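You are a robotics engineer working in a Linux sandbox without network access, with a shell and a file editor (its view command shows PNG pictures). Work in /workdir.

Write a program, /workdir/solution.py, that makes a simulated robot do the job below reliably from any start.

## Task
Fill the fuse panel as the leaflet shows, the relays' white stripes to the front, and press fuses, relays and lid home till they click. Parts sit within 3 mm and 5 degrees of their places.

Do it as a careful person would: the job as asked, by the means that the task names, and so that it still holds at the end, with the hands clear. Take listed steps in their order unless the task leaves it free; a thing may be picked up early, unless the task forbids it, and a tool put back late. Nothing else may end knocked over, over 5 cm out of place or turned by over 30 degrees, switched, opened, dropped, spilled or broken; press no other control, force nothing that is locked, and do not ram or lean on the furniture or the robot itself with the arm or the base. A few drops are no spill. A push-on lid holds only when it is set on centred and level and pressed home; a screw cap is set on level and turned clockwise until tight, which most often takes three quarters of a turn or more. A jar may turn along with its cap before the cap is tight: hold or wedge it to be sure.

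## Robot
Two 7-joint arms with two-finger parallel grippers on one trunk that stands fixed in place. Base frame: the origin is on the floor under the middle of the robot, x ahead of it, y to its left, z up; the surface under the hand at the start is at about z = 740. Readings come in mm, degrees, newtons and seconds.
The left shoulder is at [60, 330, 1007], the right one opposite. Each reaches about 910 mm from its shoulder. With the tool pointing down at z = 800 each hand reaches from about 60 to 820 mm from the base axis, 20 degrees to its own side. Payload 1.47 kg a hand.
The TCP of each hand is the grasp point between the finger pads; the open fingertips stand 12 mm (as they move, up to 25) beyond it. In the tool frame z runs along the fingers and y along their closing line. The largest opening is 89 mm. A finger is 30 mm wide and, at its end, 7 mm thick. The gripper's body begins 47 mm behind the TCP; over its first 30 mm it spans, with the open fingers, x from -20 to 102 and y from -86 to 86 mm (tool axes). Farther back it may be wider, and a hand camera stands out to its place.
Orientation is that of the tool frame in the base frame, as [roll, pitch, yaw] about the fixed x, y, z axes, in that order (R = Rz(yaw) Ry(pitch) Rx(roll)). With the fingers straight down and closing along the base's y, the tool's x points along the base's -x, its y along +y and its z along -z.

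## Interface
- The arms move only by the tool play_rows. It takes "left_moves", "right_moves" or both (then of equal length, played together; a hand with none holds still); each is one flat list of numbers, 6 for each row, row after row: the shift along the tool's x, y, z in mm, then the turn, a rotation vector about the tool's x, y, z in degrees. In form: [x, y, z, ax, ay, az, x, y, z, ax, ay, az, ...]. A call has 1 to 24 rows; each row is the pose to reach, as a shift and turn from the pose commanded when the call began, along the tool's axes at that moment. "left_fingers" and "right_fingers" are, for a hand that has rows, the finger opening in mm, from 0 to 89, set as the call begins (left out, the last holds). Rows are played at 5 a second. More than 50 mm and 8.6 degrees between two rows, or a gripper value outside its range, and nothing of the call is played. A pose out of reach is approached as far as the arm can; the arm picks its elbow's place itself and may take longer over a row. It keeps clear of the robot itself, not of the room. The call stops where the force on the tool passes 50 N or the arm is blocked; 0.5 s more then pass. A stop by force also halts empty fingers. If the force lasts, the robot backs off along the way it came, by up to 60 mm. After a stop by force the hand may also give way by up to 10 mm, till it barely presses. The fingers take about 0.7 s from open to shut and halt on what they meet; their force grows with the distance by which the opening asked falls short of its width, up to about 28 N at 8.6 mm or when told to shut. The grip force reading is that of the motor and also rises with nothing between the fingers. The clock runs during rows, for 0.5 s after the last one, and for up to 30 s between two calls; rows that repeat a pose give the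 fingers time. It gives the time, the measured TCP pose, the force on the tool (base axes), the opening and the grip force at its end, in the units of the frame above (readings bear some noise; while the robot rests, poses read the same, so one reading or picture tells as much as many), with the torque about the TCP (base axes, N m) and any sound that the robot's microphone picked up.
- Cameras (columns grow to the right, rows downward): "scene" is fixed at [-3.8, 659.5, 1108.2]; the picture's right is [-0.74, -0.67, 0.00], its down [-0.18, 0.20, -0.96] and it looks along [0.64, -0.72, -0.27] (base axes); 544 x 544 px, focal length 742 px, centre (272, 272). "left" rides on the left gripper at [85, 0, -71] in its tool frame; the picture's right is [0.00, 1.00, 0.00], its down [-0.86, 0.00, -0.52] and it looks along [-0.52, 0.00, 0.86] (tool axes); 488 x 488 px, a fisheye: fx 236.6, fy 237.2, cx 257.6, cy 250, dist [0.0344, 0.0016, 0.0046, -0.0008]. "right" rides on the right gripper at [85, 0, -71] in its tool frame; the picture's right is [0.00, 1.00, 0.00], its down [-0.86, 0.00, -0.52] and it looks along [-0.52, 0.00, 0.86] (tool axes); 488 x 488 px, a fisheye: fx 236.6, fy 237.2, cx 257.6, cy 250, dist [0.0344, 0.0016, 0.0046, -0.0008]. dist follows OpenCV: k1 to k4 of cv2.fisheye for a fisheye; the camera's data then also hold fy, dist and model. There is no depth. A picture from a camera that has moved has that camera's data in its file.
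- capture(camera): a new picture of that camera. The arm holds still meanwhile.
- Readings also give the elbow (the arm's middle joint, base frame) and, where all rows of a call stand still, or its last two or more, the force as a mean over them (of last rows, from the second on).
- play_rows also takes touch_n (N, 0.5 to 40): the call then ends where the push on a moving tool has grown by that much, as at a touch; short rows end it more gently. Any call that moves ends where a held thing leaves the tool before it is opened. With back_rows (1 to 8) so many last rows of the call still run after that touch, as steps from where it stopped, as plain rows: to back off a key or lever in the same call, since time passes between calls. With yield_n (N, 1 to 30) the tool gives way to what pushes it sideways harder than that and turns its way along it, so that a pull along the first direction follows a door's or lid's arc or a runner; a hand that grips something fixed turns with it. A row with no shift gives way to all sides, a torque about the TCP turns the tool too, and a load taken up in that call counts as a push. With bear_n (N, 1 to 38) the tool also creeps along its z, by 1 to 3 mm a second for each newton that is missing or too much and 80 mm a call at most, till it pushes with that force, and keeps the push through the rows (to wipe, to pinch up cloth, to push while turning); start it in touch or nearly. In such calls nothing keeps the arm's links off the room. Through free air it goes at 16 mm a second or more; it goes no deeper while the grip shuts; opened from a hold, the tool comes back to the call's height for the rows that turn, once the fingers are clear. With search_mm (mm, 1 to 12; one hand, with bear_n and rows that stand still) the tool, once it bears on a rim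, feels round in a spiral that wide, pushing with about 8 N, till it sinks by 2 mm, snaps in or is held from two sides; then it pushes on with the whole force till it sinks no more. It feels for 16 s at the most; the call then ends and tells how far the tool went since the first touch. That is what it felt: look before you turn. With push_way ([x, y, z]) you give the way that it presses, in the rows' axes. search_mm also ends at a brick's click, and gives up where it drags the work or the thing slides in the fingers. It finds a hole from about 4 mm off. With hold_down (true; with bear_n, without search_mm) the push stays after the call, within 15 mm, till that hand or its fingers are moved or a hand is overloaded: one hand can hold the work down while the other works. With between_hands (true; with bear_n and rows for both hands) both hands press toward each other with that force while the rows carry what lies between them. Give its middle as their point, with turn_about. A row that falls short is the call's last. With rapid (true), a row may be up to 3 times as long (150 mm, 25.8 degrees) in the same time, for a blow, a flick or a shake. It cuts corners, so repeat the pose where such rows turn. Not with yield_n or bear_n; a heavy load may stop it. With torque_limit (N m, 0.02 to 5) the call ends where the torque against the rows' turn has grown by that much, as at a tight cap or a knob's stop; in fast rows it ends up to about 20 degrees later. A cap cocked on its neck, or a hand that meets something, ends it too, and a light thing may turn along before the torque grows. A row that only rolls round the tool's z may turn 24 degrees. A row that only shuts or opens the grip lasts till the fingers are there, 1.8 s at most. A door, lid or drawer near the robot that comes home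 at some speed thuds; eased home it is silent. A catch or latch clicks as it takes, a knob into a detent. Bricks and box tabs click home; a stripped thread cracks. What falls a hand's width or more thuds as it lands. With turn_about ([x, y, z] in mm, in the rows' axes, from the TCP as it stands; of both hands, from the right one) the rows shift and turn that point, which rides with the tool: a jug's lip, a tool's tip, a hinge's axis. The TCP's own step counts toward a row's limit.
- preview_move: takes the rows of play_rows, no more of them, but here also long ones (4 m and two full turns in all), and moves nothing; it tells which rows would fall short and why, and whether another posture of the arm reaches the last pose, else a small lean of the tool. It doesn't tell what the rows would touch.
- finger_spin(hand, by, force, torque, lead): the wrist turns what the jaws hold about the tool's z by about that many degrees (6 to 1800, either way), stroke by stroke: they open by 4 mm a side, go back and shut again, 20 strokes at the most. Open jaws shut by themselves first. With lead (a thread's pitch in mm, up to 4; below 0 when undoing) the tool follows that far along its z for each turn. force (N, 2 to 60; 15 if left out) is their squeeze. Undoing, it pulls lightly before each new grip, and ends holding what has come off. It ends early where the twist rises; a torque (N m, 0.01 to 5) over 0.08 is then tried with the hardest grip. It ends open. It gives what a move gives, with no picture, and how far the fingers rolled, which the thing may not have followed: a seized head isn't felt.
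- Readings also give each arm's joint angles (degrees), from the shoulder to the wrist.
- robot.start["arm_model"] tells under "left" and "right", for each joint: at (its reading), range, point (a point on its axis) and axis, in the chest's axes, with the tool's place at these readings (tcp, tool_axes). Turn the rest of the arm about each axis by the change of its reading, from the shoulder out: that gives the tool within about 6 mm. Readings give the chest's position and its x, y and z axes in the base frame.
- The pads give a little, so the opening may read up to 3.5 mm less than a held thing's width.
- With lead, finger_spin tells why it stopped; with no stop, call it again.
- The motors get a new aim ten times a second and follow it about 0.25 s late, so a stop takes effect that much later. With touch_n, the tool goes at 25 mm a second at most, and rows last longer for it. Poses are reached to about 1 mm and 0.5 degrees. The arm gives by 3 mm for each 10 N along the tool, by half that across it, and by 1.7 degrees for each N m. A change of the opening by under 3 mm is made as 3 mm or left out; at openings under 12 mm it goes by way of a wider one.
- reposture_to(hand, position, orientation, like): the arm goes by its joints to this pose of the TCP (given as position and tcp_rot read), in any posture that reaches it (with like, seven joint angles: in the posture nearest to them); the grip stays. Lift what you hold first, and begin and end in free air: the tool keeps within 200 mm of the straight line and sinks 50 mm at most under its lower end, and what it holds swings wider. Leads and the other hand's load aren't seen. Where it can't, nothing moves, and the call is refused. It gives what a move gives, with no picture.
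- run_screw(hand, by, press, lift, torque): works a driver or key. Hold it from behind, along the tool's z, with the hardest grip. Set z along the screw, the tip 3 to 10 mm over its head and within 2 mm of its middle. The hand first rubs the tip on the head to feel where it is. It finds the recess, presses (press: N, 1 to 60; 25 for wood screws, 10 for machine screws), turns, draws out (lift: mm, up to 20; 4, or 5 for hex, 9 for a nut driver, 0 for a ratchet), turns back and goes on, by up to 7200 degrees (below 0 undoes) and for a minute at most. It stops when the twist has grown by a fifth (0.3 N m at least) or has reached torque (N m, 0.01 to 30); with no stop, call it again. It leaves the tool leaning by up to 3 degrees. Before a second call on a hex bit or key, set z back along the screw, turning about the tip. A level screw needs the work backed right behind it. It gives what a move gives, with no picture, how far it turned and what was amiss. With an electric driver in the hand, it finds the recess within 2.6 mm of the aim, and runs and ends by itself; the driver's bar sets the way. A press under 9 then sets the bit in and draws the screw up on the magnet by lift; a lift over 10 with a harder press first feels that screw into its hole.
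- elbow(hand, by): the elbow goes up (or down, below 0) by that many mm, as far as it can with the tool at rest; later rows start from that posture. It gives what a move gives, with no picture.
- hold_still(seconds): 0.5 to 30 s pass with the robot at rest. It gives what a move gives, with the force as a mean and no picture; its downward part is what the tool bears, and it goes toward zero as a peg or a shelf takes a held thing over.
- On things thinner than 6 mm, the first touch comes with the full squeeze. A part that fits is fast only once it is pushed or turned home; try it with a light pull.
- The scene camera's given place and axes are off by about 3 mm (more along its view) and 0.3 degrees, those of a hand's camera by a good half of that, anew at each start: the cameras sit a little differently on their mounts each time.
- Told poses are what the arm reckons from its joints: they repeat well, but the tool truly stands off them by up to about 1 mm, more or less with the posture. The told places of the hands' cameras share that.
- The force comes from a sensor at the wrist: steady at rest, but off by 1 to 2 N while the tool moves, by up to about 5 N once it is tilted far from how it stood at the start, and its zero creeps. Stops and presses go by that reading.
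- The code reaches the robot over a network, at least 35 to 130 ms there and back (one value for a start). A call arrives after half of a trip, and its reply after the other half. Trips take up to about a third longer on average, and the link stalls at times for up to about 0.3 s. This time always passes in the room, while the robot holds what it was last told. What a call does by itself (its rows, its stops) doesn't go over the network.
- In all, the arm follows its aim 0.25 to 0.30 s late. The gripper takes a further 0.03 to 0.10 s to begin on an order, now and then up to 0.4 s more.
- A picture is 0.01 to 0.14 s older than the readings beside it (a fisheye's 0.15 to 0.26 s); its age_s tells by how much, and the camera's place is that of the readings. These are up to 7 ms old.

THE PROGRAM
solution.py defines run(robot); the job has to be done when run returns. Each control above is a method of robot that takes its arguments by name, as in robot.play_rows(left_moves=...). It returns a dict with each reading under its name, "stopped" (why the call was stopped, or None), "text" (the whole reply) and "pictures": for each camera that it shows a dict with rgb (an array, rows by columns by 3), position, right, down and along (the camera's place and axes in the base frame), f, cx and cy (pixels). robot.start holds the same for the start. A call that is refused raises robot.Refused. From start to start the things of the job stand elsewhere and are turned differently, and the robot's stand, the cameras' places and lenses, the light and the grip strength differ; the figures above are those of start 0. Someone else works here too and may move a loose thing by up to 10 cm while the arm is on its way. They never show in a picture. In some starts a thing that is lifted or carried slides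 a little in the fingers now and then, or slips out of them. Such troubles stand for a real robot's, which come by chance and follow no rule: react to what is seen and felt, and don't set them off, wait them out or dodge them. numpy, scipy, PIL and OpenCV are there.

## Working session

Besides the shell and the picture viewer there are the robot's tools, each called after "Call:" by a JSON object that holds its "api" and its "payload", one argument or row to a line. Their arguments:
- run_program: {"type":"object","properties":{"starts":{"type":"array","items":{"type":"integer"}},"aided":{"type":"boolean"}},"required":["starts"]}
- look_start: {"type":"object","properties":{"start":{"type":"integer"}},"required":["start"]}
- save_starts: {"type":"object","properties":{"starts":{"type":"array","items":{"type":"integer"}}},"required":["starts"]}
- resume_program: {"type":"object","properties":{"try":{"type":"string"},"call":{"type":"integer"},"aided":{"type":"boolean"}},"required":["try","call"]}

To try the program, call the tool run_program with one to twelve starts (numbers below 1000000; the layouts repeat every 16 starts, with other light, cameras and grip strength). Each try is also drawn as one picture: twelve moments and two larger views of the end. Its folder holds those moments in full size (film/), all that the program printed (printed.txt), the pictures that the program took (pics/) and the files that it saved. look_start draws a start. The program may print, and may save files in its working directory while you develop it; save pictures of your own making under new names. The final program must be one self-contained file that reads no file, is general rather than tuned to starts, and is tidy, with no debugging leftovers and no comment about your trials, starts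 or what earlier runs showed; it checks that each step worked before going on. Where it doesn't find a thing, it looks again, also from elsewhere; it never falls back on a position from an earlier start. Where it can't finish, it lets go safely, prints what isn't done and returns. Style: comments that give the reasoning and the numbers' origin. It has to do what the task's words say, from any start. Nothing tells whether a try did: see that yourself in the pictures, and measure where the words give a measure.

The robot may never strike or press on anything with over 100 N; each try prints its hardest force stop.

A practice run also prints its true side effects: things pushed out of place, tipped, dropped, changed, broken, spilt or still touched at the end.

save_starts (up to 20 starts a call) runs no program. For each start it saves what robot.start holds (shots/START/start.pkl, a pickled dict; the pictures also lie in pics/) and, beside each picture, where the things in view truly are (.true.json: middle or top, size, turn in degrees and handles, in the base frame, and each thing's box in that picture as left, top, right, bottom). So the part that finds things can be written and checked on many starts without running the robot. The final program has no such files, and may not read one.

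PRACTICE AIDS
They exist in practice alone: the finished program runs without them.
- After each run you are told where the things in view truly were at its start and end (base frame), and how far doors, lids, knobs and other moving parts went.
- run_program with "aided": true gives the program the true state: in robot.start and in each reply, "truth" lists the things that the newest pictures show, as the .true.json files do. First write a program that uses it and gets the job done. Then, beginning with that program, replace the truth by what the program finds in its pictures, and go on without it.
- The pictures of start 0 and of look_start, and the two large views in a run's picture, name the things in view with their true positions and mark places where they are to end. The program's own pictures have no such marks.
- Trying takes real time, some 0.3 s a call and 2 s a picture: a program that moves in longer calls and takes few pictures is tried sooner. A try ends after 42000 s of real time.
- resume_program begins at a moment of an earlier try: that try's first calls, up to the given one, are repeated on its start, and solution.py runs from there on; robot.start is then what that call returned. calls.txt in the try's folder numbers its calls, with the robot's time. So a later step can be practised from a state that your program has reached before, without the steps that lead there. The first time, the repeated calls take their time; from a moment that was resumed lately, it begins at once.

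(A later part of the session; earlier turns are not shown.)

```bash
cd /workdir && cat dev/main.py dev/guard.py tools/u.py tools/tr.sh; cat /tmp/sh2.py /tmp/sc.py; ls tools runs | head -100
```

```text
# ---- dev tracing
import sys, os, traceback
_LOG=[]; _G={}
_print=print
def _say(*a):
    r=_G.get('r')
    with open('trace.txt','a') as f: _print('[%d %.0fs]'%(r.n,r.last['time_s']) if r else '',*a,file=f)
def print(*a): _say('>>>',*a)
def _truth(kind,colour,near):
    r=_G['r']
    T=[t for t in (r.truth or []) if (t['name'].startswith(colour+' '+kind) if kind!='lid' else 'lid' in t['name'])]
    return min(T,key=lambda t:np.linalg.norm(np.array(t['centre'])-near)) if T else None
def _cmp(part,pose=None):
    pose=pose or part.pose; sh=part.shape
    c=pose.at(UP*((sh.height-sh.pins)/2 if part.kind!='lid' else 32)); t=_truth(part.kind,part.colour,c)
    return 'at %s yaw %.0f tilt %.0f'%(fm(c),pose.yaw,np.degrees(np.arccos(np.clip(pose.R[2,2],-1,1))))+(' | err %s yaw %s tilt %s'%(fm(c-t['centre']),t['yaw'],t['tilt']) if t else '')
def _wrap(owner,name,after=None,before=None):
    f=owner[name] if isinstance(owner,dict) else getattr(owner,name)
    def g(*a,**k):
        if before: before(*a,**k)
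        o=f(*a,**k)
        if after: after(o,*a,**k)
        return o
    if isinstance(owner,dict): owner[name]=g
    else: setattr(owner,name,g)
def _pic(p,h):
    r=_G['r']; _G['T']=r.truth; p.k=_G['k']=_G.get('k',-1)+1
    tag='>'.join([f.name for f in traceback.extract_stack() if f.name in ('survey','prepare','inspect','pick','measure','seat','look_round','raise_fuse','verify','press_home')][-2:])
    e=dump(p,tag,hand=h.name,width=h.width,q=h.joints,truth=r.truth,mount=h.mount.copy(),table=h.table,call=r.n,step=_G.get('step'),load=h.load and (h.load.pose.p,h.load.pose.R),panel=h.panel and (h.panel.p,h.panel.R))
    e['rgb']=cv2.imencode('.png',e['rgb'])[1].tobytes()
    with open('P.pkl','ab') as f: pickle.dump(e,f)
def _search(o,shape,pictures,colour,guess,*a,**k):
    _G.setdefault('sc',[]).append('%.1f'%(WEIGHTS@o[1]))
    with open('S.pkl','ab') as f: pickle.dump((_G['k'],'search',(guess.p,guess.R),(o[0].p,o[0].R),float(WEIGHTS@o[1])),f)
def _refine(o,shape,pictures,pose,prior,*a,**k):
    with open('S.pkl','ab') as f: pickle.dump((_G['k'],'refine',(prior.p,prior.R),(o.p,o.R),0),f)
def _sc(): s=_G.get('sc',[]); _G['sc']=[]; return '('+' '.join(s if len(s)<4 else sorted(s)[:-3:-1])+')'
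def _install(job,*step): _G['step']=step; _say('=====',*step)
def _measure0(job,h,loose): _G['was']=h.load.pose
def _measure(o,job,h,loose):
    w,n=_G['was'],h.load.pose; tip=-UP*h.load.shape.pins
    _say('measure #%d'%_G['k'],_sc(),'tip moved',fm(n.at(tip)-w.at(tip)),'turn',fm(turn_vector(n.R@w.R.T)),_cmp(h.load,h.pose*n))
def _press0(job,h,goal,*a): _G['trace']=[]; _G['goal']=goal; _G['f0']=None
def _play(o,h,poses,*a,**k):
    if 'trace' in _G:
        if _G['f0'] is None: _G['f0']=h.force
        _G['trace'].append((h.pose.p-_G['goal'].p,h.force-_G['f0']))
    x=extra(h); st=[l for l in h.text.split('\n') if l.startswith('stops so far')]
    if st and st[0].split('hardest')[-1]!=_G.get('stops') and 'hardest' in st[0]: _G['stops']=st[0].split('hardest')[-1]; _say('   #',st[0][:150],[f.name for f in traceback.extract_stack()][-7:-2])
    if x and 'as much as was asked' not in x and not ('snap' in x and 'trace' in _G): _say('   !',h.name,x,'at',fm(h.pose.p,0),'lean %.0f head %.0f'%(lean_of(h.pose.R),h.pose.yaw),'q',fm(h.joints,0),'elbow',fm(_G['r'].last[h.name+'_elbow'],0))
def _press(o,job,h,goal,*a):
    T=_G.pop('trace'); i=[k for k,t in enumerate(T) if t[1][2]>1.8]; i=i[0] if i else len(T)-1
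    _say('press','CLICK' if h.clicked else 'in' if o[1] else 'miss','xy',fm(T[i][0][:2]),'|',' '.join('%.1f/%.0f'%(p[2],F[2]) for p,F in T[i:i+5]+T[i+6:-2:3]+[max(T,key=lambda t:t[1][2])]),'side %.1f'%max(np.hypot(*F[:2]) for p,F in T),'drift %.1f'%max(np.hypot(*(p-T[i][0])[:2]) for p,F in T[i:]),_st(goal.p))
def _st(near):
    t=_truth(*_G['step'][:2],near); return 'true %s t%s'%(fm(t['centre'],0),t['tilt']) if t else ''
_wrap(Hand,'picture',_pic); _wrap(Hand,'play',_play); _wrap(globals(),'search',_search); _wrap(globals(),'refine',_refine)
_wrap(Hand,'calibrate',lambda o,h,*a:_say('calib',o,h.name,fm(h.mount,2),fm(h.panel.p),'%.2f'%h.panel.yaw))
_wrap(globals(),'examine',lambda o,ps,k,c,spot,pn:_say('examine',[p.k for p in ps],fm(spot[:2],0),_sc(),'sure %.2f'%o[0],_cmp(o[1])))
_wrap(Job,'resists',lambda o,job,h:_say('  resists',o))
_wrap(Job,'push_home',None,lambda *a:_say('push_home'))
_wrap(Job,'survey',None,lambda job,n:_say('survey',n))
_wrap(Job,'install',None,_install); _wrap(Job,'measure',_measure,_measure0); _wrap(Job,'press',_press,_press0)
_wrap(Job,'pick',lambda o,job,h,part,g:_say('picked #%d'%_G['k'],h.name,'lean %.0f'%lean_of(h.pose.R),'head %.0f'%h.pose.yaw,_sc(),'w',h.width,_cmp(part),'q',fm(h.joints,0)))
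_wrap(Job,'put_down',lambda o,job,h,spot,axes:_say('put down',fm(spot[:2],0),'lean %.0f'%lean_of(axes),'head %.0f'%heading(axes[:,0]),'q',fm(h.joints,0)))
def _fp(o,p,pose):
    if _G.get('step'): _say('  panel #%d'%_G['k'],o and (fm(o.at([*_G['step'][2:],0])-pose.at([*_G['step'][2:],0])),round(o.yaw-pose.yaw,2)))
_wrap(globals(),'fit_panel',_fp)
_rec=Job.recover
def _recover(job):
    for h in job.hands:
        if h.lost_at is not None: _say('  lost at',fm(h.lost_at,0),h.name,extra(h))
    _rec(job)
Job.recover=_recover
_run=run
def run(robot):
    _G['r']=Guard(robot,4000,3300); t0=time.time()
    try: _run(_G['r'])
    except BaseException: _say(traceback.format_exc()[-700:]); raise
    finally: _say('end real %.0f'%(time.time()-t0),'pictures',_G.get('k'),'step',_G.get('step'))
SKIP=[]
_inst=Job.install
def _install2(job,*step):
    if step[:2] in SKIP or step[0] in SKIP: return
    _inst(job,*step)
Job.install=_install2

# ---- development harness
import pickle, time
np.set_printoptions(precision=2,suppress=True,linewidth=200)
class Guard:
    def __init__(s,robot,calls=2500,seconds=2400):
        s._r=robot; s.start=robot.start; s.Refused=robot.Refused; s.n=0; s.calls=calls; s.end=time.time()+seconds; s.truth=robot.start.get('truth'); s.last=robot.start
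    def __getattr__(s,k):
        f=getattr(s._r,k)
        def g(**kw):
            s.n+=1
            if s.n>s.calls or time.time()>s.end: raise SystemExit('budget spent')
            o=f(**kw)
            if 'truth' in o: s.truth=o['truth']
            if 'time_s' in o: s.last=o
            return o
        return g
def dump(pic,tag,**kw):
    return dict(tag=tag,rgb=pic.rgb.astype(np.uint8),f=pic.focal[0],fy=pic.focal[1],cx=pic.centre[0],cy=pic.centre[1],dist=pic.dist,position=pic.told.p,right=pic.told.R[:,0],down=pic.told.R[:,1],along=pic.told.R[:,2],tool=(pic.tool.p,pic.tool.R),**kw)
def fm(v,d=1): return ' '.join(('%%.%df'%d)%x for x in np.ravel(v))
def extra(h): return '; '.join(l for l in h.text.split('\n') if not l.startswith(('stops so far','left_','right_','chest','time_s','left joints','right joints')))[:200]
class Rec:
    def __init__(s,robot,*hands): s.D=[]; s.r=robot; s.h=hands
    def shot(s,h,tag):
        p=h.picture(); s.D.append(dump(p,tag,hand=h.name,width=h.width,q=h.joints,truth=s.r.truth))
        pickle.dump(dict(D=s.D,mount={h.name:h.mount for h in s.h}),open('D.pkl','wb')); return p
    def tr(s,name):
        return [(t['centre'],t['yaw'],t.get('tilt')) for t in s.r.truth if t['name']==name]
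import sys,glob,pickle; sys.path.insert(0,'/workdir/tools')
from sheet import sheet
for _f in sorted(glob.glob('/workdir/src/*.py')): exec(compile(open(_f).read(),_f,'exec'))
np.set_printoptions(precision=2,suppress=True,linewidth=200)
def up(i,k): return cv2.resize(i,None,fx=k,fy=k,interpolation=cv2.INTER_CUBIC)
def gam(i,g=0.6): return (255*(np.clip(i,0,255)/255.)**g).astype(np.uint8)
def u8(i): return np.ascontiguousarray(np.clip(i,0,255).astype(np.uint8))
def load(path):
    d=pickle.load(open(path if path.endswith('pkl') else path+'/D.pkl','rb')); out=[]
    for e in d['D']:
        p=Picture(e,Pose(*e['tool']),e['width'],e.get('mount',d['mount'][e['hand']])); p.tag=e['tag']; p.hand=e['hand']; p.e=e; out.append(p)
    known={}
    for p in out:
        t=relate_to_table(p,known.get(p.hand)); known.setdefault(p.hand,t)
    return out,d
RUNS=sorted(glob.glob('/workdir/runs/015_*'))+['/workdir/runs/014_start9']
def overlay(p,shape,poses,k=5,r=32,cols=((255,255,0),(0,255,255),(255,0,255))):
    c=p.project(poses[0].at(shape.middle)); c=np.clip(c.round().astype(int),r,488-r)
    im=np.ascontiguousarray(gam(up(p.rgb[c[1]-r:c[1]+r,c[0]-r:c[0]+r],k),.75))
    for pose,col in zip(poses,cols):
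        eye=pose.inverse().at(p.pose.p)
        for a,b in shape.ends:
            if not shape.shows((a+b)/2,eye): continue
            X=a+np.linspace(0,1,7)[:,None]*(b-a); u=(p.project(pose.at(X))-(c-r)+.5)*k-.5
            for q in u: cv2.circle(im,tuple(int(v*16) for v in q),12,col,-1,cv2.LINE_AA,4)
    return im
def label(im,t):
    im=np.ascontiguousarray(im); cv2.putText(im,t,(3,12),0,.42,(0,0,0),3); cv2.putText(im,t,(3,12),0,.42,(255,255,255),1); return im
def _all(path):
    out=[]
    with open(path,'rb') as f:
        while True:
            try: out.append(pickle.load(f))
            except EOFError: return out
class Run:
    def __init__(s,n):
        s.dir=glob.glob('/workdir/runs/%s*'%n)[0]; s.E=_all(s.dir+'/P.pkl'); s.S=_all(s.dir+'/S.pkl')
    def __getitem__(s,k):
        e=dict(s.E[k]); e['rgb']=cv2.imdecode(np.frombuffer(e['rgb'],np.uint8),1)
        p=Picture(e,Pose(*e['tool']),e['width'],e['mount']); relate_to_table(p,e['table']); p.e=e; p.k=k; p.tag=e['tag']; return p
    def fits(s,k): return [(w,Pose(*a),Pose(*b),sc) for kk,w,a,b,sc in s.S if kk==k]
    def ks(s,tag): return [k for k,e in enumerate(s.E) if e['tag'].endswith(tag)]
COL=dict(red=(255,0,0),blue=(0,80,255),green=(0,255,0),yellow=(255,255,0),orange=(255,128,0),grey=(110,110,110),white=(145,145,145))
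def paint(p):
    o=np.zeros_like(p.rgb)
    for c,v in COL.items(): o+=np.nan_to_num(likeness(p,c))[...,None]*v
    o[p.clear<.5]=p.rgb[p.clear<.5]*[1,.5,1]+[30,0,30]
    return u8(o)
#!/bin/bash
# summary of traces: tools/tr.sh 032
for r in /workdir/runs/$1*; do t=$r/trace.txt
echo "== ${r##*/} picks $(grep -c ' picked' $t) click $(grep -c 'press CLICK' $t) in $(grep -c 'press in' $t) miss $(grep -c 'press miss' $t) push $(grep -c push_home $t) surveys $(grep -c survey $t) | $(tail -1 $t)"
grep -h '>>>\|  !\|lost at\|resists False\|Traceback\|Error' $t | grep -v "hardest press of base, trunk or arm so far: [0-9]* N at\|! [a-z]* heard: snap at" | cut -c1-${2:-250}
done
exec(open('/workdir/tools/u.py').read())
import re
rows={'grey':[], 'black':[]}
sh=SHAPES['relay']
for n in sys.argv[1:]:
    R=Run(n); step=None
    for l in open(R.dir+'/trace.txt'):
        if '=====' in l: step=l.split()[3:5]
        m=re.search(r'examine \[([\d, ]+)\].*sure ([\d.]+)',l)
        if not m or step[0]!='relay': continue
        ks=[int(k) for k in m.group(1).split(',')]; F=[f for f in R.fits(ks[-1]) if f[0]=='refine']
        pose=F[0][2]; P=[R[k] for k in ks]; mid=pose.at(sh.middle)
        T=[t for t in P[0].e['truth'] or [] if step[0] in t['name'] and np.linalg.norm((np.array(t['centre'])-mid)[:2])<12]
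        if not T: continue
        col=T[0]['name'].split()[0]
        if col not in rows: continue
        top=Pose(mid+UP*13.4,spin(pose.yaw if abs(pose.R[2,0])<.5 else heading(pose.R[:,1]))).at(grid(22,22,2))
        out=[np.percentile(p.sample(p.project(top),p.colours)[...,2],15) for p in P]
        rows[col].append((n[4:].replace('start',''),ks[0],out,T[0].get('tilt')))
for c in rows: print(c,' | '.join('%s#%d%s %s'%(a,k,'L' if t>30 else '',' '.join('%.2f'%v for v in o)) for a,k,o,t in rows[c]))
exec(open('/workdir/tools/u.py').read())
bad=[];n0=0
for n in sys.argv[1:]:
    R=Run(n)
    for k in R.ks('pick'):
        kind,colour=R.E[k]['step'][:2]
        if colour not in HUES: continue
        p=R[k]; F=R.fits(k); pose=[f for f in F if f[0]=='refine'] or F; n0+=1
        if not shows_colour(Part(kind,colour,pose[0][2]),[p]): bad.append((n[4:],k,colour,kind,round(F[0][3],1)))
print(n0,bad)
runs:
002_start9
003_start0
004_start0
005_start0
006_start0
007_start0
008_start0
009_start0
010_start0
011_start0
012_start0
013_start0
014_start9
015_start0
015_start1
015_start10
015_start12
015_start13
015_start14
015_start2
015_start4
015_start5
015_start7
016_start1
017_start0
018_start0
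019_start0
020_start0
021_start0
022_start0
023_start0
024_start0
025_start0
026_start0
027_start0
028_start0
029_start0
029_start9
030_start0
030_start1
030_start12
030_start2
031_start0
031_start1
031_start2
031_start5
031_start6
032_start0
032_start3
032_start5
032_start9
033_start9
034_start1
034_start2
034_start4
034_start6
034_start7
034_start8
035_start10
035_start11
035_start13
035_start14
035_start15
035_start4

tools:
PAN.pkl
col.py
col2.py
lf.py
meas_panel.py
sheet.py
t.py
t_ex.py
t_ex2.py
t_pick.py
tr.sh
u.py
v1.py
v10.py
v2.py
v3.py
v4.py
v5.py
v6.py
v7.py
v8.py
v9.py
v_ex.py
v_measure.py
v_pick.py
```

```bash
cd /workdir && awk '/===== blade orange/,/===== blade yellow/' runs/035_start4/trace.txt | cut -c1-260 | head -60; echo; awk '/===== relay grey/,/===== relay black/' runs/035_start10/trace.txt | cut -c1-230 | head -60
```

```text
[578 760s] ===== blade orange -49 -11.5
[592 774s] examine [70, 71, 72] 630 112 (1.3 1.2) sure 0.00 at 630.7 111.0 756.7 yaw -62 tilt 0 | err 67.7 -26.0 -0.3 yaw -58.0 tilt 0
[607 791s] examine [73, 74, 75] 569 128 (1.9 1.2) sure 1.00 at 563.2 137.0 757.8 yaw -58 tilt 0 | err 0.2 0.0 0.8 yaw -58.0 tilt 0
[614 804s] picked #76 left lean 10 head 32 (2.6) w 19.2 at 563.5 137.4 757.7 yaw -58 tilt 0 | err 1.5 0.4 -26.3 yaw -58.0 tilt 0 q 79 41 -61 115 41 44 29
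[618 809s] measure #77 (2.5) tip moved 0.4 -0.0 0.1 turn 0.0 0.0 -0.0 at 540.5 19.5 833.1 yaw -90 tilt 0 | err 1.5 0.5 1.1 yaw -90.0 tilt 0
[622 814s]   panel #78 ('-0.1 0.0 -0.2', np.float64(-0.04))
[634 825s] press miss xy 0.1 0.0 | 8.4/3 8.4/4 8.4/6 8.4/8 8.3/9 8.3/9 side 2.0 drift 0.2 true 679 19 785 t14
[646 836s] press miss xy 0.2 -0.2 | 6.2/4 6.2/4 6.2/6 6.2/9 6.2/11 6.2/11 side 1.7 drift 1.3 true 679 20 786 t14
[657 846s] press miss xy 0.5 0.1 | 6.0/5 6.0/7 6.0/8 6.0/10 6.0/2 6.0/10 side 1.8 drift 0.2 true 681 19 785 t14
[668 856s] press miss xy -0.4 0.1 | 6.1/2 6.1/4 6.1/6 6.1/8 6.1/9 6.1/9 side 3.0 drift 0.4 true 678 19 786 t14
[680 867s] press miss xy 0.0 -0.2 | 6.1/3 6.1/4 6.1/6 6.1/8 6.1/10 6.1/10 side 2.3 drift 0.9 true 679 17 785 t14
[692 878s] press miss xy -0.1 -0.1 | 6.0/3 6.0/6 6.0/7 6.0/8 6.1/10 6.1/10 side 2.8 drift 0.3 true 680 20 785 t14
[703 888s] press miss xy 0.5 0.0 | 6.1/4 6.1/7 6.1/8 6.1/10 6.1/2 6.1/10 side 2.7 drift 0.3 true 682 19 785 t14
[726 908s] press in xy -0.5 0.0 | 6.4/4 5.7/6 5.5/6 5.4/8 5.0/10 4.7/13 4.5/18 4.0/23 -0.8/24 3.9/26 side 3.0 drift 1.5 true 676 19 783 t14
[728 910s]   resists True
[730 914s] push_home
[753 935s] press CLICK xy 0.8 0.5 | 4.5/3 4.3/4 4.3/6 4.2/8 4.2/10 4.3/14 3.7/19 3.2/24 3.2/24 side 1.5 drift 1.3 true 678 19 779 t2
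[754 936s] ===== blade yellow -15 -11.5

[49 74s] ===== relay grey -66 30.3
[63 90s] examine [12, 13, 14] 538 -191 (1.2 1.1) sure 1.00 at 535.9 -189.3 754.2 yaw 43 tilt 90 | err -1.1 1.7 0.2 yaw 135.0 tilt 90
[76 110s] picked #17 right lean 5 head -46 (1.7) w 28.1 at 537.3 -190.4 754.0 yaw 43 tilt 90 | err 1.3 -0.4 -28.0 yaw -136.0 tilt 90 q -100 -41 114 121 46 48 33
[83 125s] put down 535 -260 lean 5 head 68 q -117 -16 122 126 25 46 -80
[99 144s] examine [18, 19, 20] 533 -262 (1.4 1.2) sure 0.72 at 532.8 -264.8 753.7 yaw 159 tilt 90 | err -0.2 0.2 -0.3 yaw -111.0 tilt 90
[112 164s] picked #23 right lean 5 head 68 (1.4) w 28.1 at 532.5 -265.8 753.5 yaw 158 tilt 90 | err -0.5 0.2 -28.5 yaw -124.0 tilt 90 q 9 15 -2 129 9 34 -68
[119 176s] put down 535 -190 lean 5 head 76 q 12 11 3 123 6 44 -66
[133 192s] examine [24, 25, 26] 535 -192 (1.3 1.2) sure 0.61 at 533.1 -194.9 753.2 yaw 167 tilt 90 | err 0.1 0.1 -0.8 yaw -103.0 tilt 90
[147 206s] examine [27, 28, 29] 603 -289 (2.2 1.8) sure 0.00 at 600.7 -284.4 759.3 yaw -85 tilt 0 | err 67.7 -89.4 5.3 yaw -103.0 tilt 90
[161 220s] examine [30, 31, 32] 600 -284 (2.2 1.8) sure 0.00 at 600.6 -284.3 759.2 yaw -85 tilt 0 | err 67.6 -89.3 5.2 yaw -103.0 tilt 90
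[175 235s] examine [33, 34, 35] 532 -191 (1.3 1.1) sure 0.74 at 532.9 -195.1 752.8 yaw 166 tilt 90 | err -0.1 -0.1 -1.2 yaw -103.0 tilt 90
[188 255s] picked #38 right lean -30 head 76 (2.1) w 28.1 at 533.2 -195.0 753.6 yaw 166 tilt 90 | err 0.2 0.0 -29.4 yaw -142.0 tilt 90 q 26 33 2 101 -25 69 -35
[189 257s] >>> grey relay: it slipped out of the fingers
[189 257s]   lost at 535 -190 842 right stopped in row 6 (right hand): the held thing left the tool; the commanded pose is now the measured one
[205 277s] examine [39, 40, 41] 541 -168 (1.3 1.3) sure 0.76 at 541.4 -162.4 751.9 yaw -13 tilt 90 | err 1.4 6.6 -7.1 yaw 77.0 tilt 180
[223 305s] picked #45 right lean -30 head -102 (1.7 1.7) w 28.1 at 541.5 -161.1 752.5 yaw -11 tilt 90 | err 1.5 7.9 -34.5 yaw 78.0 tilt 180 q 22 19 -12 127 59 38 63
[230 322s] put down 570 -120 lean 60 head 22 q 94 26 -69 137 164 29 -142
[246 341s] examine [46, 47, 48] 566 -122 (1.4 1.2) sure 0.74 at 563.1 -122.3 753.1 yaw 113 tilt 90 | err -0.9 0.7 -0.9 yaw 23.0 tilt 90
[259 360s] picked #51 right lean 5 head 23 (1.6) w 28.1 at 564.0 -122.4 753.2 yaw 113 tilt 90 | err -0.0 0.6 -28.8 yaw -39.0 tilt 90 q 33 25 -11 115 7 36 -5
[261 365s] >>> grey relay: it slipped out of the fingers
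[261 365s]   lost at 571 -190 838 right heard: thud; stopped in row 13 (right hand): the held thing left the tool; the commanded pose is now the measured one
[278 387s] examine [52, 53, 54] 573 -188 (1.4 1.2) sure 0.67 at 572.9 -192.5 753.3 yaw -161 tilt 90 | err -0.1 -0.5 -0.7 yaw 119.0 tilt 90
[292 402s] examine [55, 56, 57] 601 -289 (2.2 1.8) sure 0.00 at 600.9 -284.3 759.4 yaw -85 tilt 0 | err 27.9 -92.3 5.4 yaw 119.0 tilt 90
[306 416s] examine [58, 59, 60] 600 -284 (2.2 1.8) sure 0.00 at 600.7 -284.4 759.1 yaw -85 tilt 0 | err 27.7 -92.4 5.1 yaw 119.0 tilt 90
[320 430s] examine [61, 62, 63] 572 -189 (1.4 1.4) sure 0.63 at 573.0 -192.2 752.6 yaw -161 tilt 90 | err 0.0 -0.2 -1.4 yaw 119.0 tilt 90
[334 446s] examine [64, 65, 66] 807 -90 (1.2 1.1) sure 0.00 at 804.9 -90.4 750.5 yaw 116 tilt 90 | err 231.9 101.6 -3.5 yaw 119.0 tilt 90
[349 462s] examine [67, 68, 69] 741 -125 (1.1 1.0) sure 0.00 at 736.6 -120.8 752.4 yaw 1 tilt 90 | err 163.6 71.2 -1.6 yaw 119.0 tilt 90
[371 490s] examine [71, 72, 73] 748 64 (1.1 1.0) sure 0.00 at 738.8 65.5 758.3 yaw 91 tilt 0 | err 165.8 257.5 4.3 yaw 119.0 tilt 90
[386 505s] examine [74, 75, 76] 688 81 (1.0 0.8) sure 0.00 at 693.5 82.2 751.1 yaw 179 tilt 90 | err 120.5 274.2 -2.9 yaw 119.0 tilt 90
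[401 522s] examine [77, 78, 79] 844 125 (0.7 0.5) sure 0.00 at 862.1 127.1 758.1 yaw -162 tilt 90 | err 289.1 319.1 4.1 yaw 119.0 tilt 90
[424 550s] examine [81, 82, 83] 569 -187 (1.4 1.3) sure 0.68 at 572.8 -192.3 753.2 yaw -161 tilt 90 | err -0.2 -0.3 -0.8 yaw 119.0 tilt 90
[433 560s] examine [80, 84, 85] 466 -123 (1.5 1.2) sure 0.00 at 463.2 -125.0 758.4 yaw -74 tilt 0 | err -109.8 67.0 4.4 yaw 119.0 tilt 90
[446 581s] picked #88 right lean -30 head 109 (2.0) w 28.1 at 573.1 -191.2 753.6 yaw -161 tilt 90 | err 0.1 0.8 -28.4 yaw 70.0 tilt 90 q 24 29 3 110 -40 54 -54
[453 596s] put down 570 -120 lean 60 head 22 q -49 26 68 137 -164 29 143
[468 614s] examine [89, 90, 91] 571 -121 (1.7 1.5) sure 0.68 at 570.1 -120.1 758.1 yaw 22 tilt 0 | err 0.1 0.9 -0.9 yaw 22.0 tilt 0
[482 628s] examine [92, 93, 94] 599 -279 (2.2 1.8) sure 0.00 at 600.7 -284.3 759.3 yaw -85 tilt 0 | err 30.7 -163.3 0.3 yaw 22.0 tilt 0
[496 642s] examine [95, 96, 97] 600 -284 (2.3 1.7) sure 0.00 at 600.6 -284.2 759.1 yaw -85 tilt 0 | err 30.6 -163.2 0.1 yaw 22.0 tilt 0
[510 657s] examine [98, 99, 100] 572 -125 (1.7 1.5) sure 0.69 at 569.9 -120.1 757.9 yaw 22 tilt 0 | err -0.1 0.9 -1.1 yaw 22.0 tilt 0
[524 672s] examine [101, 102, 103] 807 -90 (1.2 1.1) sure 0.00 at 804.7 -90.7 750.4 yaw 114 tilt 90 | err 234.7 30.3 -8.6 yaw 22.0 tilt 0
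[539 688s] examine [104, 105, 106] 741 -125 (1.1 1.0) sure 0.00 at 737.3 -120.7 751.7 yaw 2 tilt 90 | err 167.3 0.3 -7.3 yaw 22.0 tilt 0
[562 716s] examine [108, 109, 110] 748 66 (1.0 0.9) sure 0.00 at 732.8 65.3 750.4 yaw 89 tilt 90 | err 162.8 186.3 -8.6 yaw 22.0 tilt 0
[577 733s] examine [111, 112, 113] 688 81 (1.0 0.8) sure 0.00 at 693.1 82.3 751.7 yaw 180 tilt 90 | err 123.1 203.3 -7.3 yaw 22.0 tilt 0
[592 750s] examine [114, 115, 116] 844 128 (0.8 0.7) sure 0.00 at 862.0 127.1 758.2 yaw -163 tilt 90 | err 292.0 248.1 -0.8 yaw 22.0 tilt 0
[613 776s] examine [118, 119, 120] 565 -123 (1.6 1.5) sure 0.76 at 570.0 -120.1 757.4 yaw 22 tilt 0 | err -0.0 0.9 -1.6 yaw 22.0 tilt 0
[620 790s] picked #121 right lean 16 head 112 (1.7) w 28.1 at 570.7 -120.3 757.5 yaw 23 tilt 0 | err 0.7 0.7 -29.5 yaw 23.0 tilt 0 q -1 30 20 107 9 47 -102
[624 796s] measure #122 (2.4) tip moved 0.3 0.0 0.1 turn 0.1 0.8 -0.1 at 489.9 36.5 834.4 yaw -90 tilt 1 | err -0.1 0.5 -1.6 yaw -90.0 tilt 0
[628 802s]   panel #123 ('0.1 -0.1 -0.1', np.float64(0.03))
[657 826s] press CLICK xy -0.1 -0.4 | 7.5/3 7.0/4 6.8/5 6.3/6 6.1/7 5.5/9 4.3/14 3.6/18 3.0/22 -1.6/22 2.7/24 side 4.3 drift 1.3 true 720 36 784 t0
[660 831s] ===== relay black 0 30.3
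```

```bash
cd /workdir && tools/tr.sh 035 220
```

```text
== 035_start10 picks 24 click 14 in 1 miss 5 push 0 surveys 2 | [1749 2126s] end real 2002 pictures 249 step ('lid', 'black', 0, 0)
[189 257s] >>> grey relay: it slipped out of the fingers
[189 257s]   lost at 535 -190 842 right stopped in row 6 (right hand): the held thing left the tool; the commanded pose is now the measured one
[261 365s] >>> grey relay: it slipped out of the fingers
[261 365s]   lost at 571 -190 838 right heard: thud; stopped in row 13 (right hand): the held thing left the tool; the commanded pose is now the measured one
[802 994s] >>> green maxi: it has turned in the fingers
[841 1060s] >>> green maxi: it slipped out of the fingers
[841 1060s]   lost at 677 -104 824 right stopped in row 6 (right hand): the held thing left the tool; the commanded pose is now the measured one
[985 1229s]    ! right stopped in row 1 (right hand): the force on the tool passed its limit at 69 N (the readings are from after the stop); the commanded pose is now the measured one at 679 -105 804 lean 10 head -0 q 29
[988 1232s]   resists False
[1035 1279s]    ! right stopped in row 2 (right hand): the force on the tool passed its limit at 53 N (the readings are from after the stop); the commanded pose is now the measured one at 666 -104 805 lean 29 head -0 q 3
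[1036 1280s] >>> green maxi: the right hand was stopped: None
[1337 1652s] >>> yellow blade: it is no longer where it was seen
== 035_start11 picks 18 click 14 in 2 miss 1 push 2 surveys 1 | [1075 1280s] end real 1330 pictures 129 step ('lid', 'black', 0, 0)
[62 90s] >>> grey relay: it is no longer where it was seen
== 035_start13 picks 16 click 14 in 3 miss 0 push 4 surveys 1 | [981 1162s] end real 1227 pictures 107 step ('lid', 'black', 0, 0)
== 035_start14 picks 20 click 14 in 3 miss 12 push 2 surveys 1 | [1358 1520s] end real 1600 pictures 140 step ('lid', 'black', 0, 0)
[62 86s] >>> grey relay: it is no longer where it was seen
[613 748s] >>> The left arm stays as it is: the robot refused: it found no way there; nothing moved
[616 751s] >>> The left arm stays as it is: the robot refused: it found no way there; nothing moved
[619 754s] >>> The left arm stays as it is: the robot refused: it found no way there; nothing moved
[622 756s] >>> The left arm stays as it is: the robot refused: it found no way there; nothing moved
[625 759s] >>> The left arm stays as it is: the robot refused: it found no way there; nothing moved
[625 759s] >>> red blade: the left hand does not get to [492.  53. 860.]
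[628 762s] >>> The left arm stays as it is: the robot refused: it found no way there; nothing moved
[631 765s] >>> The left arm stays as it is: the robot refused: it found no way there; nothing moved
[634 768s] >>> The left arm stays as it is: the robot refused: it found no way there; nothing moved
[637 771s] >>> The left arm stays as it is: the robot refused: it found no way there; nothing moved
[640 774s] >>> The left arm stays as it is: the robot refused: it found no way there; nothing moved
[640 774s] >>> While clearing the left hand: the left hand does not get to [502.  54. 860.]
[727 877s]    ! left stopped in row 1 (left hand): the arm was blocked (hand on something outside); the commanded pose is now the measured one at 638 55 825 lean 11 head 0 q 32 35 -7 97 2 38 25 elbow 241 224 1218
[730 880s]   resists False
== 035_start15 picks 14 click 14 in 0 miss 1 push 0 surveys 1 | [852 944s] end real 978 pictures 94 step ('lid', 'black', 0, 0)
== 035_start4 picks 18 click 14 in 3 miss 8 push 3 surveys 1 | [1185 1449s] end real 1496 pictures 119 step ('lid', 'black', 0, 0)
[409 538s] >>> blue maxi: it slipped out of the fingers
[409 538s]   lost at 540 -103 837 left stopped in row 16 (left hand): the held thing left the tool; the commanded pose is now the measured one
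```

```bash
cd /workdir && awk '/===== blade red -83/,/===== blade yellow -15/' runs/035_start14/trace.txt | grep -v "stays as it is" | cut -c1-260 | head -60; echo; awk '/===== maxi green/,/===== blade red/' runs/035_start10/trace.txt | cut -c1-250 | head -60
```

```text
[588 716s] ===== blade red -83 -11.5
[602 731s] examine [82, 83, 84] 551 284 (2.3 1.4) sure 1.00 at 551.4 280.5 757.3 yaw -88 tilt 0 | err -1.6 0.5 0.3 yaw -87.0 tilt 0
[609 742s] picked #85 left lean 10 head 2 (3.3) w 19.2 at 551.9 280.4 757.3 yaw -87 tilt 0 | err -1.1 1.4 -27.7 yaw -87.0 tilt 0 q 131 -24 -125 129 -41 32 38
[625 759s] >>> red blade: the left hand does not get to [492.  53. 860.]
[640 774s] >>> While clearing the left hand: the left hand does not get to [502.  54. 860.]
[649 790s] put down 430 55 lean 10 head -37 q 24 2 13 137 -1 31 1
[666 811s] examine [86, 87, 88] 439 45 (2.7 1.6) sure 1.00 at 438.8 48.6 743.3 yaw 54 tilt 90 | err -0.2 1.6 0.3 yaw -126.0 tilt 90
[674 826s] picked #89 left lean 0 head -36 (3.4) w 19.2 at 438.9 48.1 743.2 yaw 54 tilt 90 | err -1.1 1.1 -27.8 yaw -126.0 tilt 90 q 30 20 7 123 -4 38 3
[685 841s] measure #90 (3.1) tip moved 1.9 -0.1 5.7 turn 0.1 14.7 -0.0 at 490.2 53.3 822.2 yaw -90 tilt 15 | err -2.8 1.3 -4.8 yaw -90.0 tilt 11
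[689 846s]   panel #91 ('0.9 -0.5 1.2', np.float64(-0.2))
[699 854s] press miss xy 0.6 -0.3 | 9.2/3 9.1/5 9.0/8 8.8/10 8.4/0 8.8/10 side 4.2 drift 1.2 true 631 53 793 t4
[727 877s]    ! left stopped in row 1 (left hand): the arm was blocked (hand on something outside); the commanded pose is now the measured one at 638 55 825 lean 11 head 0 q 32 35 -7 97 2 38 25 elbow 241 224 1218
[728 878s] press in xy -0.1 0.2 | 6.7/2 6.7/4 6.5/5 6.4/7 6.3/9 5.8/12 5.5/17 5.4/22 5.1/27 4.7/33 4.4/38 4.3/39 side 3.4 drift 2.1 true 634 53 792 t2
[730 880s]   resists False
[735 885s] measure #92 (3.1) tip moved 0.7 0.1 -0.5 turn -0.0 0.8 0.0 at 490.6 53.5 820.4 yaw -90 tilt 1 | err -4.4 0.5 -6.6 yaw -90.0 tilt 3
[739 889s]   panel #93 ('0.2 -0.5 0.6', np.float64(0.05))
[750 899s] press miss xy 0.3 -0.5 | 8.0/2 7.9/5 7.8/7 7.7/8 7.6/11 7.6/11 side 3.8 drift 1.0 true 632 53 793 t5
[764 911s] press miss xy 0.9 0.1 | 6.6/3 6.5/5 6.4/6 6.3/8 6.2/9 6.6/3 6.2/11 side 2.1 drift 1.8 true 633 54 795 t4
[777 922s] press miss xy -0.3 -0.7 | 6.6/3 6.5/6 6.4/5 6.3/8 6.2/9 6.2/11 side 2.8 drift 0.5 true 634 53 794 t4
[789 931s] press miss xy 0.5 -0.7 | 6.4/2 6.3/3 6.2/6 6.2/7 6.1/9 5.9/10 side 3.0 drift 0.8 true 632 53 794 t4
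[801 941s] press miss xy 0.2 -0.0 | 6.7/4 6.6/6 6.5/8 6.4/8 6.3/10 6.3/10 side 2.6 drift 0.4 true 634 52 794 t4
[813 952s] press miss xy 0.4 -0.2 | 6.6/4 6.4/5 6.3/8 6.3/8 6.2/11 6.2/11 side 3.6 drift 1.2 true 633 54 796 t4
[824 962s] press miss xy -0.8 0.2 | 6.7/2 6.6/5 6.5/5 6.4/8 6.3/10 6.3/10 side 2.7 drift 0.8 true 635 54 795 t4
[855 987s] press CLICK xy -0.9 -0.4 | -1.6/3 -2.0/4 -2.2/6 -2.8/6 -2.9/9 -3.2/12 -3.4/17 -4.0/21 -4.2/27 -4.6/32 -4.6/32 side 6.1 drift 3.2 true 628 53 779 t0
[857 990s] ===== blade orange -49 -11.5
[871 1005s] examine [94, 95, 96] 554 232 (1.8 1.3) sure 1.00 at 553.8 234.3 756.9 yaw -88 tilt 0 | err -1.2 0.3 -0.1 yaw -87.0 tilt 0
[878 1018s] picked #97 left lean 10 head 2 (2.7) w 19.2 at 554.0 234.4 756.8 yaw -86 tilt 0 | err -1.0 2.4 -27.2 yaw -87.0 tilt 0 q 25 16 -13 129 2 25 12
[882 1023s] measure #98 (2.5) tip moved -0.1 -0.0 -0.0 turn 0.1 0.3 -0.1 at 490.7 19.3 834.2 yaw -90 tilt 1 | err -0.3 1.3 0.2 yaw -89.0 tilt 0
[886 1028s]   panel #99 ('0.3 -0.7 0.3', np.float64(-0.06))
[913 1049s] press CLICK xy 0.4 -0.2 | 6.7/3 6.1/5 5.6/7 5.6/9 5.6/11 5.3/14 4.2/19 2.7/22 2.0/26 -2.0/28 -2.0/28 side 4.3 drift 0.7 true 629 19 779 t7
[915 1052s] ===== blade yellow -15 -11.5

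[773 952s] ===== maxi green 75 -11.5
[790 974s] examine [136, 137, 138] 698 242 (2.5 1.4) sure 1.00 at 702.8 237.7 762.9 yaw -51 tilt 0 | err 0.8 -1.3 -1.1 yaw -52.0 tilt 0
[798 988s] picked #139 left lean 16 head 39 (2.8) w 29.2 at 702.1 237.5 762.8 yaw -51 tilt 0 | err 0.1 -0.5 -29.2 yaw -51.0 tilt 0 q 39 43 -34 92 15 41 42
[802 994s] measure #140 (2.6) tip moved 0.4 0.0 -0.1 turn -0.1 0.5 0.1 at 540.7 -104.4 832.0 yaw -90 tilt 1 | err -0.3 -0.4 -2.0 yaw -90.0 tilt 0
[802 994s] >>> green maxi: it has turned in the fingers
[808 1005s] put down 535 -120 lean 16 head -43 q 51 32 -8 98 7 35 -5
[822 1026s] examine [141, 142, 143] 551 -136 (2.4 1.3) sure 1.00 at 549.0 -131.3 744.8 yaw 45 tilt 90 | err -0.0 0.7 0.8 yaw -134.0 tilt 90
[830 1042s] picked #144 right lean -0 head -45 (3.0) w 29.2 at 548.7 -132.0 744.6 yaw 46 tilt 90 | err -0.3 0.0 -28.4 yaw -133.0 tilt 90 q 24 27 -4 112 3 42 62
[840 1059s] measure #145 (3.2) tip moved 4.8 -0.2 5.8 turn 0.0 14.0 0.1 at 542.3 -105.7 815.7 yaw -90 tilt 14 | err -0.7 0.3 -2.3 yaw -90.0 tilt 12
[841 1060s] >>> green maxi: it slipped out of the fingers
[841 1060s]   lost at 677 -104 824 right stopped in row 6 (right hand): the held thing left the tool; the commanded pose is now the measured one
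[858 1084s] examine [146, 147, 148] 654 -92 (1.8 1.5) sure 0.47 at 661.8 -93.2 785.1 yaw -167 tilt 0
[858 1084s] survey 1
[916 1154s] examine [161, 162, 163] 657 -92 (1.9 1.6) sure 0.51 at 662.3 -93.2 787.2 yaw -167 tilt 0
[930 1169s] examine [164, 165, 166] 662 -93 (2.0 1.7) sure 0.74 at 661.3 -93.0 783.0 yaw -165 tilt 0
[943 1190s] picked #168 right lean 10 head 105 (2.3 2.3) w 29.5 at 661.1 -90.1 782.9 yaw 12 tilt 0 | err -1.9 1.9 -38.1 yaw 13.0 tilt 179 q 11 43 11 79 3 59 -88
[947 1196s] measure #169 (2.5) tip moved 0.9 0.0 0.2 turn -0.1 1.1 0.1 at 540.2 -104.3 833.2 yaw -90 tilt 1 | err 2.2 -0.3 -10.8 yaw -92.0 tilt 180
[951 1200s]   panel #170 ('0.1 -0.1 0.2', np.float64(0.02))
[985 1229s]    # stops so far: 1, the hardest at 69 N ['g', 'install', 'seat', 'g', 'press']
[985 1229s]    ! right stopped in row 1 (right hand): the force on the tool passed its limit at 69 N (the readings are from after the stop); the commanded pose is now the measured one at 679 -105 804 lean 10 head -0 q 29 41 -10 90 4 40 19 elbow 267 -
[986 1230s] press in xy -0.9 -0.1 | 1.5/3 1.5/5 1.4/7 1.4/8 1.4/9 1.4/13 1.3/18 1.3/24 1.3/31 1.2/36 -0.5/36 side 4.1 drift 1.0 true 676 -105 794 t180
[988 1232s]   resists False
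[993 1237s] measure #171 (2.3) tip moved -3.9 -0.0 -2.4 turn 0.0 -7.9 0.0 at 538.0 -104.9 844.2 yaw -90 tilt 8 | err 6.0 0.1 -4.8 yaw -90.0 tilt 178
[997 1241s]   panel #172 ('0.4 -0.4 1.0', np.float64(0.08))
[1007 1250s] press miss xy 0.2 -0.3 | 8.1/2 8.2/0 8.1/2 side 0.6 drift 0.0 true 672 -105 794 t174
[1018 1260s] press miss xy 0.0 -0.2 | 12.3/3 12.3/6 12.3/7 12.3/9 12.3/11 12.3/11 side 2.6 drift 0.7 true 669 -105 794 t174
[1024 1266s] press miss xy 0.2 -0.2 | 12.1/1 12.1/1 side 0.2 drift 0.0 true 671 -105 794 t174
[1029 1271s] measure #173 (2.0) tip moved -4.2 -0.0 0.1 turn 0.0 -11.4 -0.1 at 538.4 -104.5 865.7 yaw -90 tilt 11 | err 17.4 0.5 16.7 yaw -90.0 tilt 174
[1035 1279s]    ! right stopped in row 2 (right hand): the force on the tool passed its limit at 53 N (the readings are from after the stop); the commanded pose is now the measured one at 666 -104 805 lean 29 head -0 q 38 35 -18 110 -10 10 35 elbow 2
[1036 1280s] >>> green maxi: the right hand was stopped: None
[1043 1293s] put down 570 -120 lean 29 head 22 q 20 10 2 138 -3 4 2
[1058 1313s] examine [174, 175, 176] 562 -125 (2.0 1.2) sure 1.00 at 562.2 -123.0 756.1 yaw -68 tilt 180 | err 0.2 1.0 -0.9 yaw -68.0 tilt 180
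[1072 1336s] picked #179 right lean 0 head 22 (2.7) w 29.2 at 561.0 -123.9 756.0 yaw -67 tilt 180 | err 0.0 -0.9 -29.0 yaw -68.0 tilt 179 q 15 29 8 108 -6 43 4
[1079 1350s] put down 500 -120 lean 55 head -30 q 47 11 -4 135 -79 52 136
[1094 1369s] examine [180, 181, 182] 496 -120 (2.5 1.5) sure 1.00 at 491.7 -115.1 744.3 yaw 58 tilt 90 | err -0.3 0.9 0.3 yaw -120.0 tilt 90
[1102 1385s] picked #183 right lean 0 head -32 (2.8) w 29.2 at 491.2 -116.1 744.1 yaw 61 tilt 90 | err 0.2 -1.1 -27.9 yaw -119.0 tilt 90 q 38 21 -15 122 8 38 50
[1112 1402s] measure #184 (3.1) tip moved 6.0 -0.2 4.9 turn 0.0 15.8 -0.0 at 542.5 -104.6 817.4 yaw -90 tilt 16 | err -0.5 0.4 -2.6 yaw -90.0 tilt 14
[1116 1406s]   panel #185 ('0.2 -0.2 0.4', np.float64(0.03))
[1130 1418s] press miss xy 0.0 -0.1 | 9.0/3 9.1/5 9.0/7 9.0/9 9.1/11 9.1/11 side 1.8 drift 1.2 true 679 -105 792 t2
[1149 1434s] press CLICK xy 0.6 -0.3 | 9.3/3 8.3/4 7.0/4 6.1/5 5.5/6 4.9/9 3.6/14 3.6/14 side 2.5 drift 0.9 true 678 -105 781 t1
[1151 1438s] ===== maxi blue 75 -38.5
[1167 1458s] examine [186, 187, 188] 669 278 (2.6 1.4) sure 1.00 at 665.6 285.4 762.7 yaw -51 tilt 0 | err 1.6 -0.6 -1.3 yaw -52.0 tilt 0
[1175 1473s] picked #189 left lean 10 head 39 (3.1) w 29.2 at 664.8 284.5 762.7 yaw -51 tilt 0 | err -0.2 -0.5 -29.3 yaw -51.0 tilt 0 q 34 36 -32 101 16 41 36
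[1179 1479s] measure #190 (2.7) tip moved -0.1 0.0 0.0 turn -0.0 0.2 -0.0 at 538.3 -103.5 833.0 yaw -90 tilt 0 | err -0.7 -0.5 -2.0 yaw -90.0 tilt 1
[1183 1483s]   panel #191 ('-0.6 -0.6 0.2', np.float64(-0.03))
[1211 1507s] press CLICK xy 0.1 0.3 | 10.1/2 10.1/4 10.1/6 7.0/5 7.0/6 6.7/8 3.6/12 2.9/15 2.2/20 -2.2/20 1.8/23 side 3.3 drift 1.8 true 651 -105 781 t1
[1213 1510s] ===== blade red -83 -11.5
```

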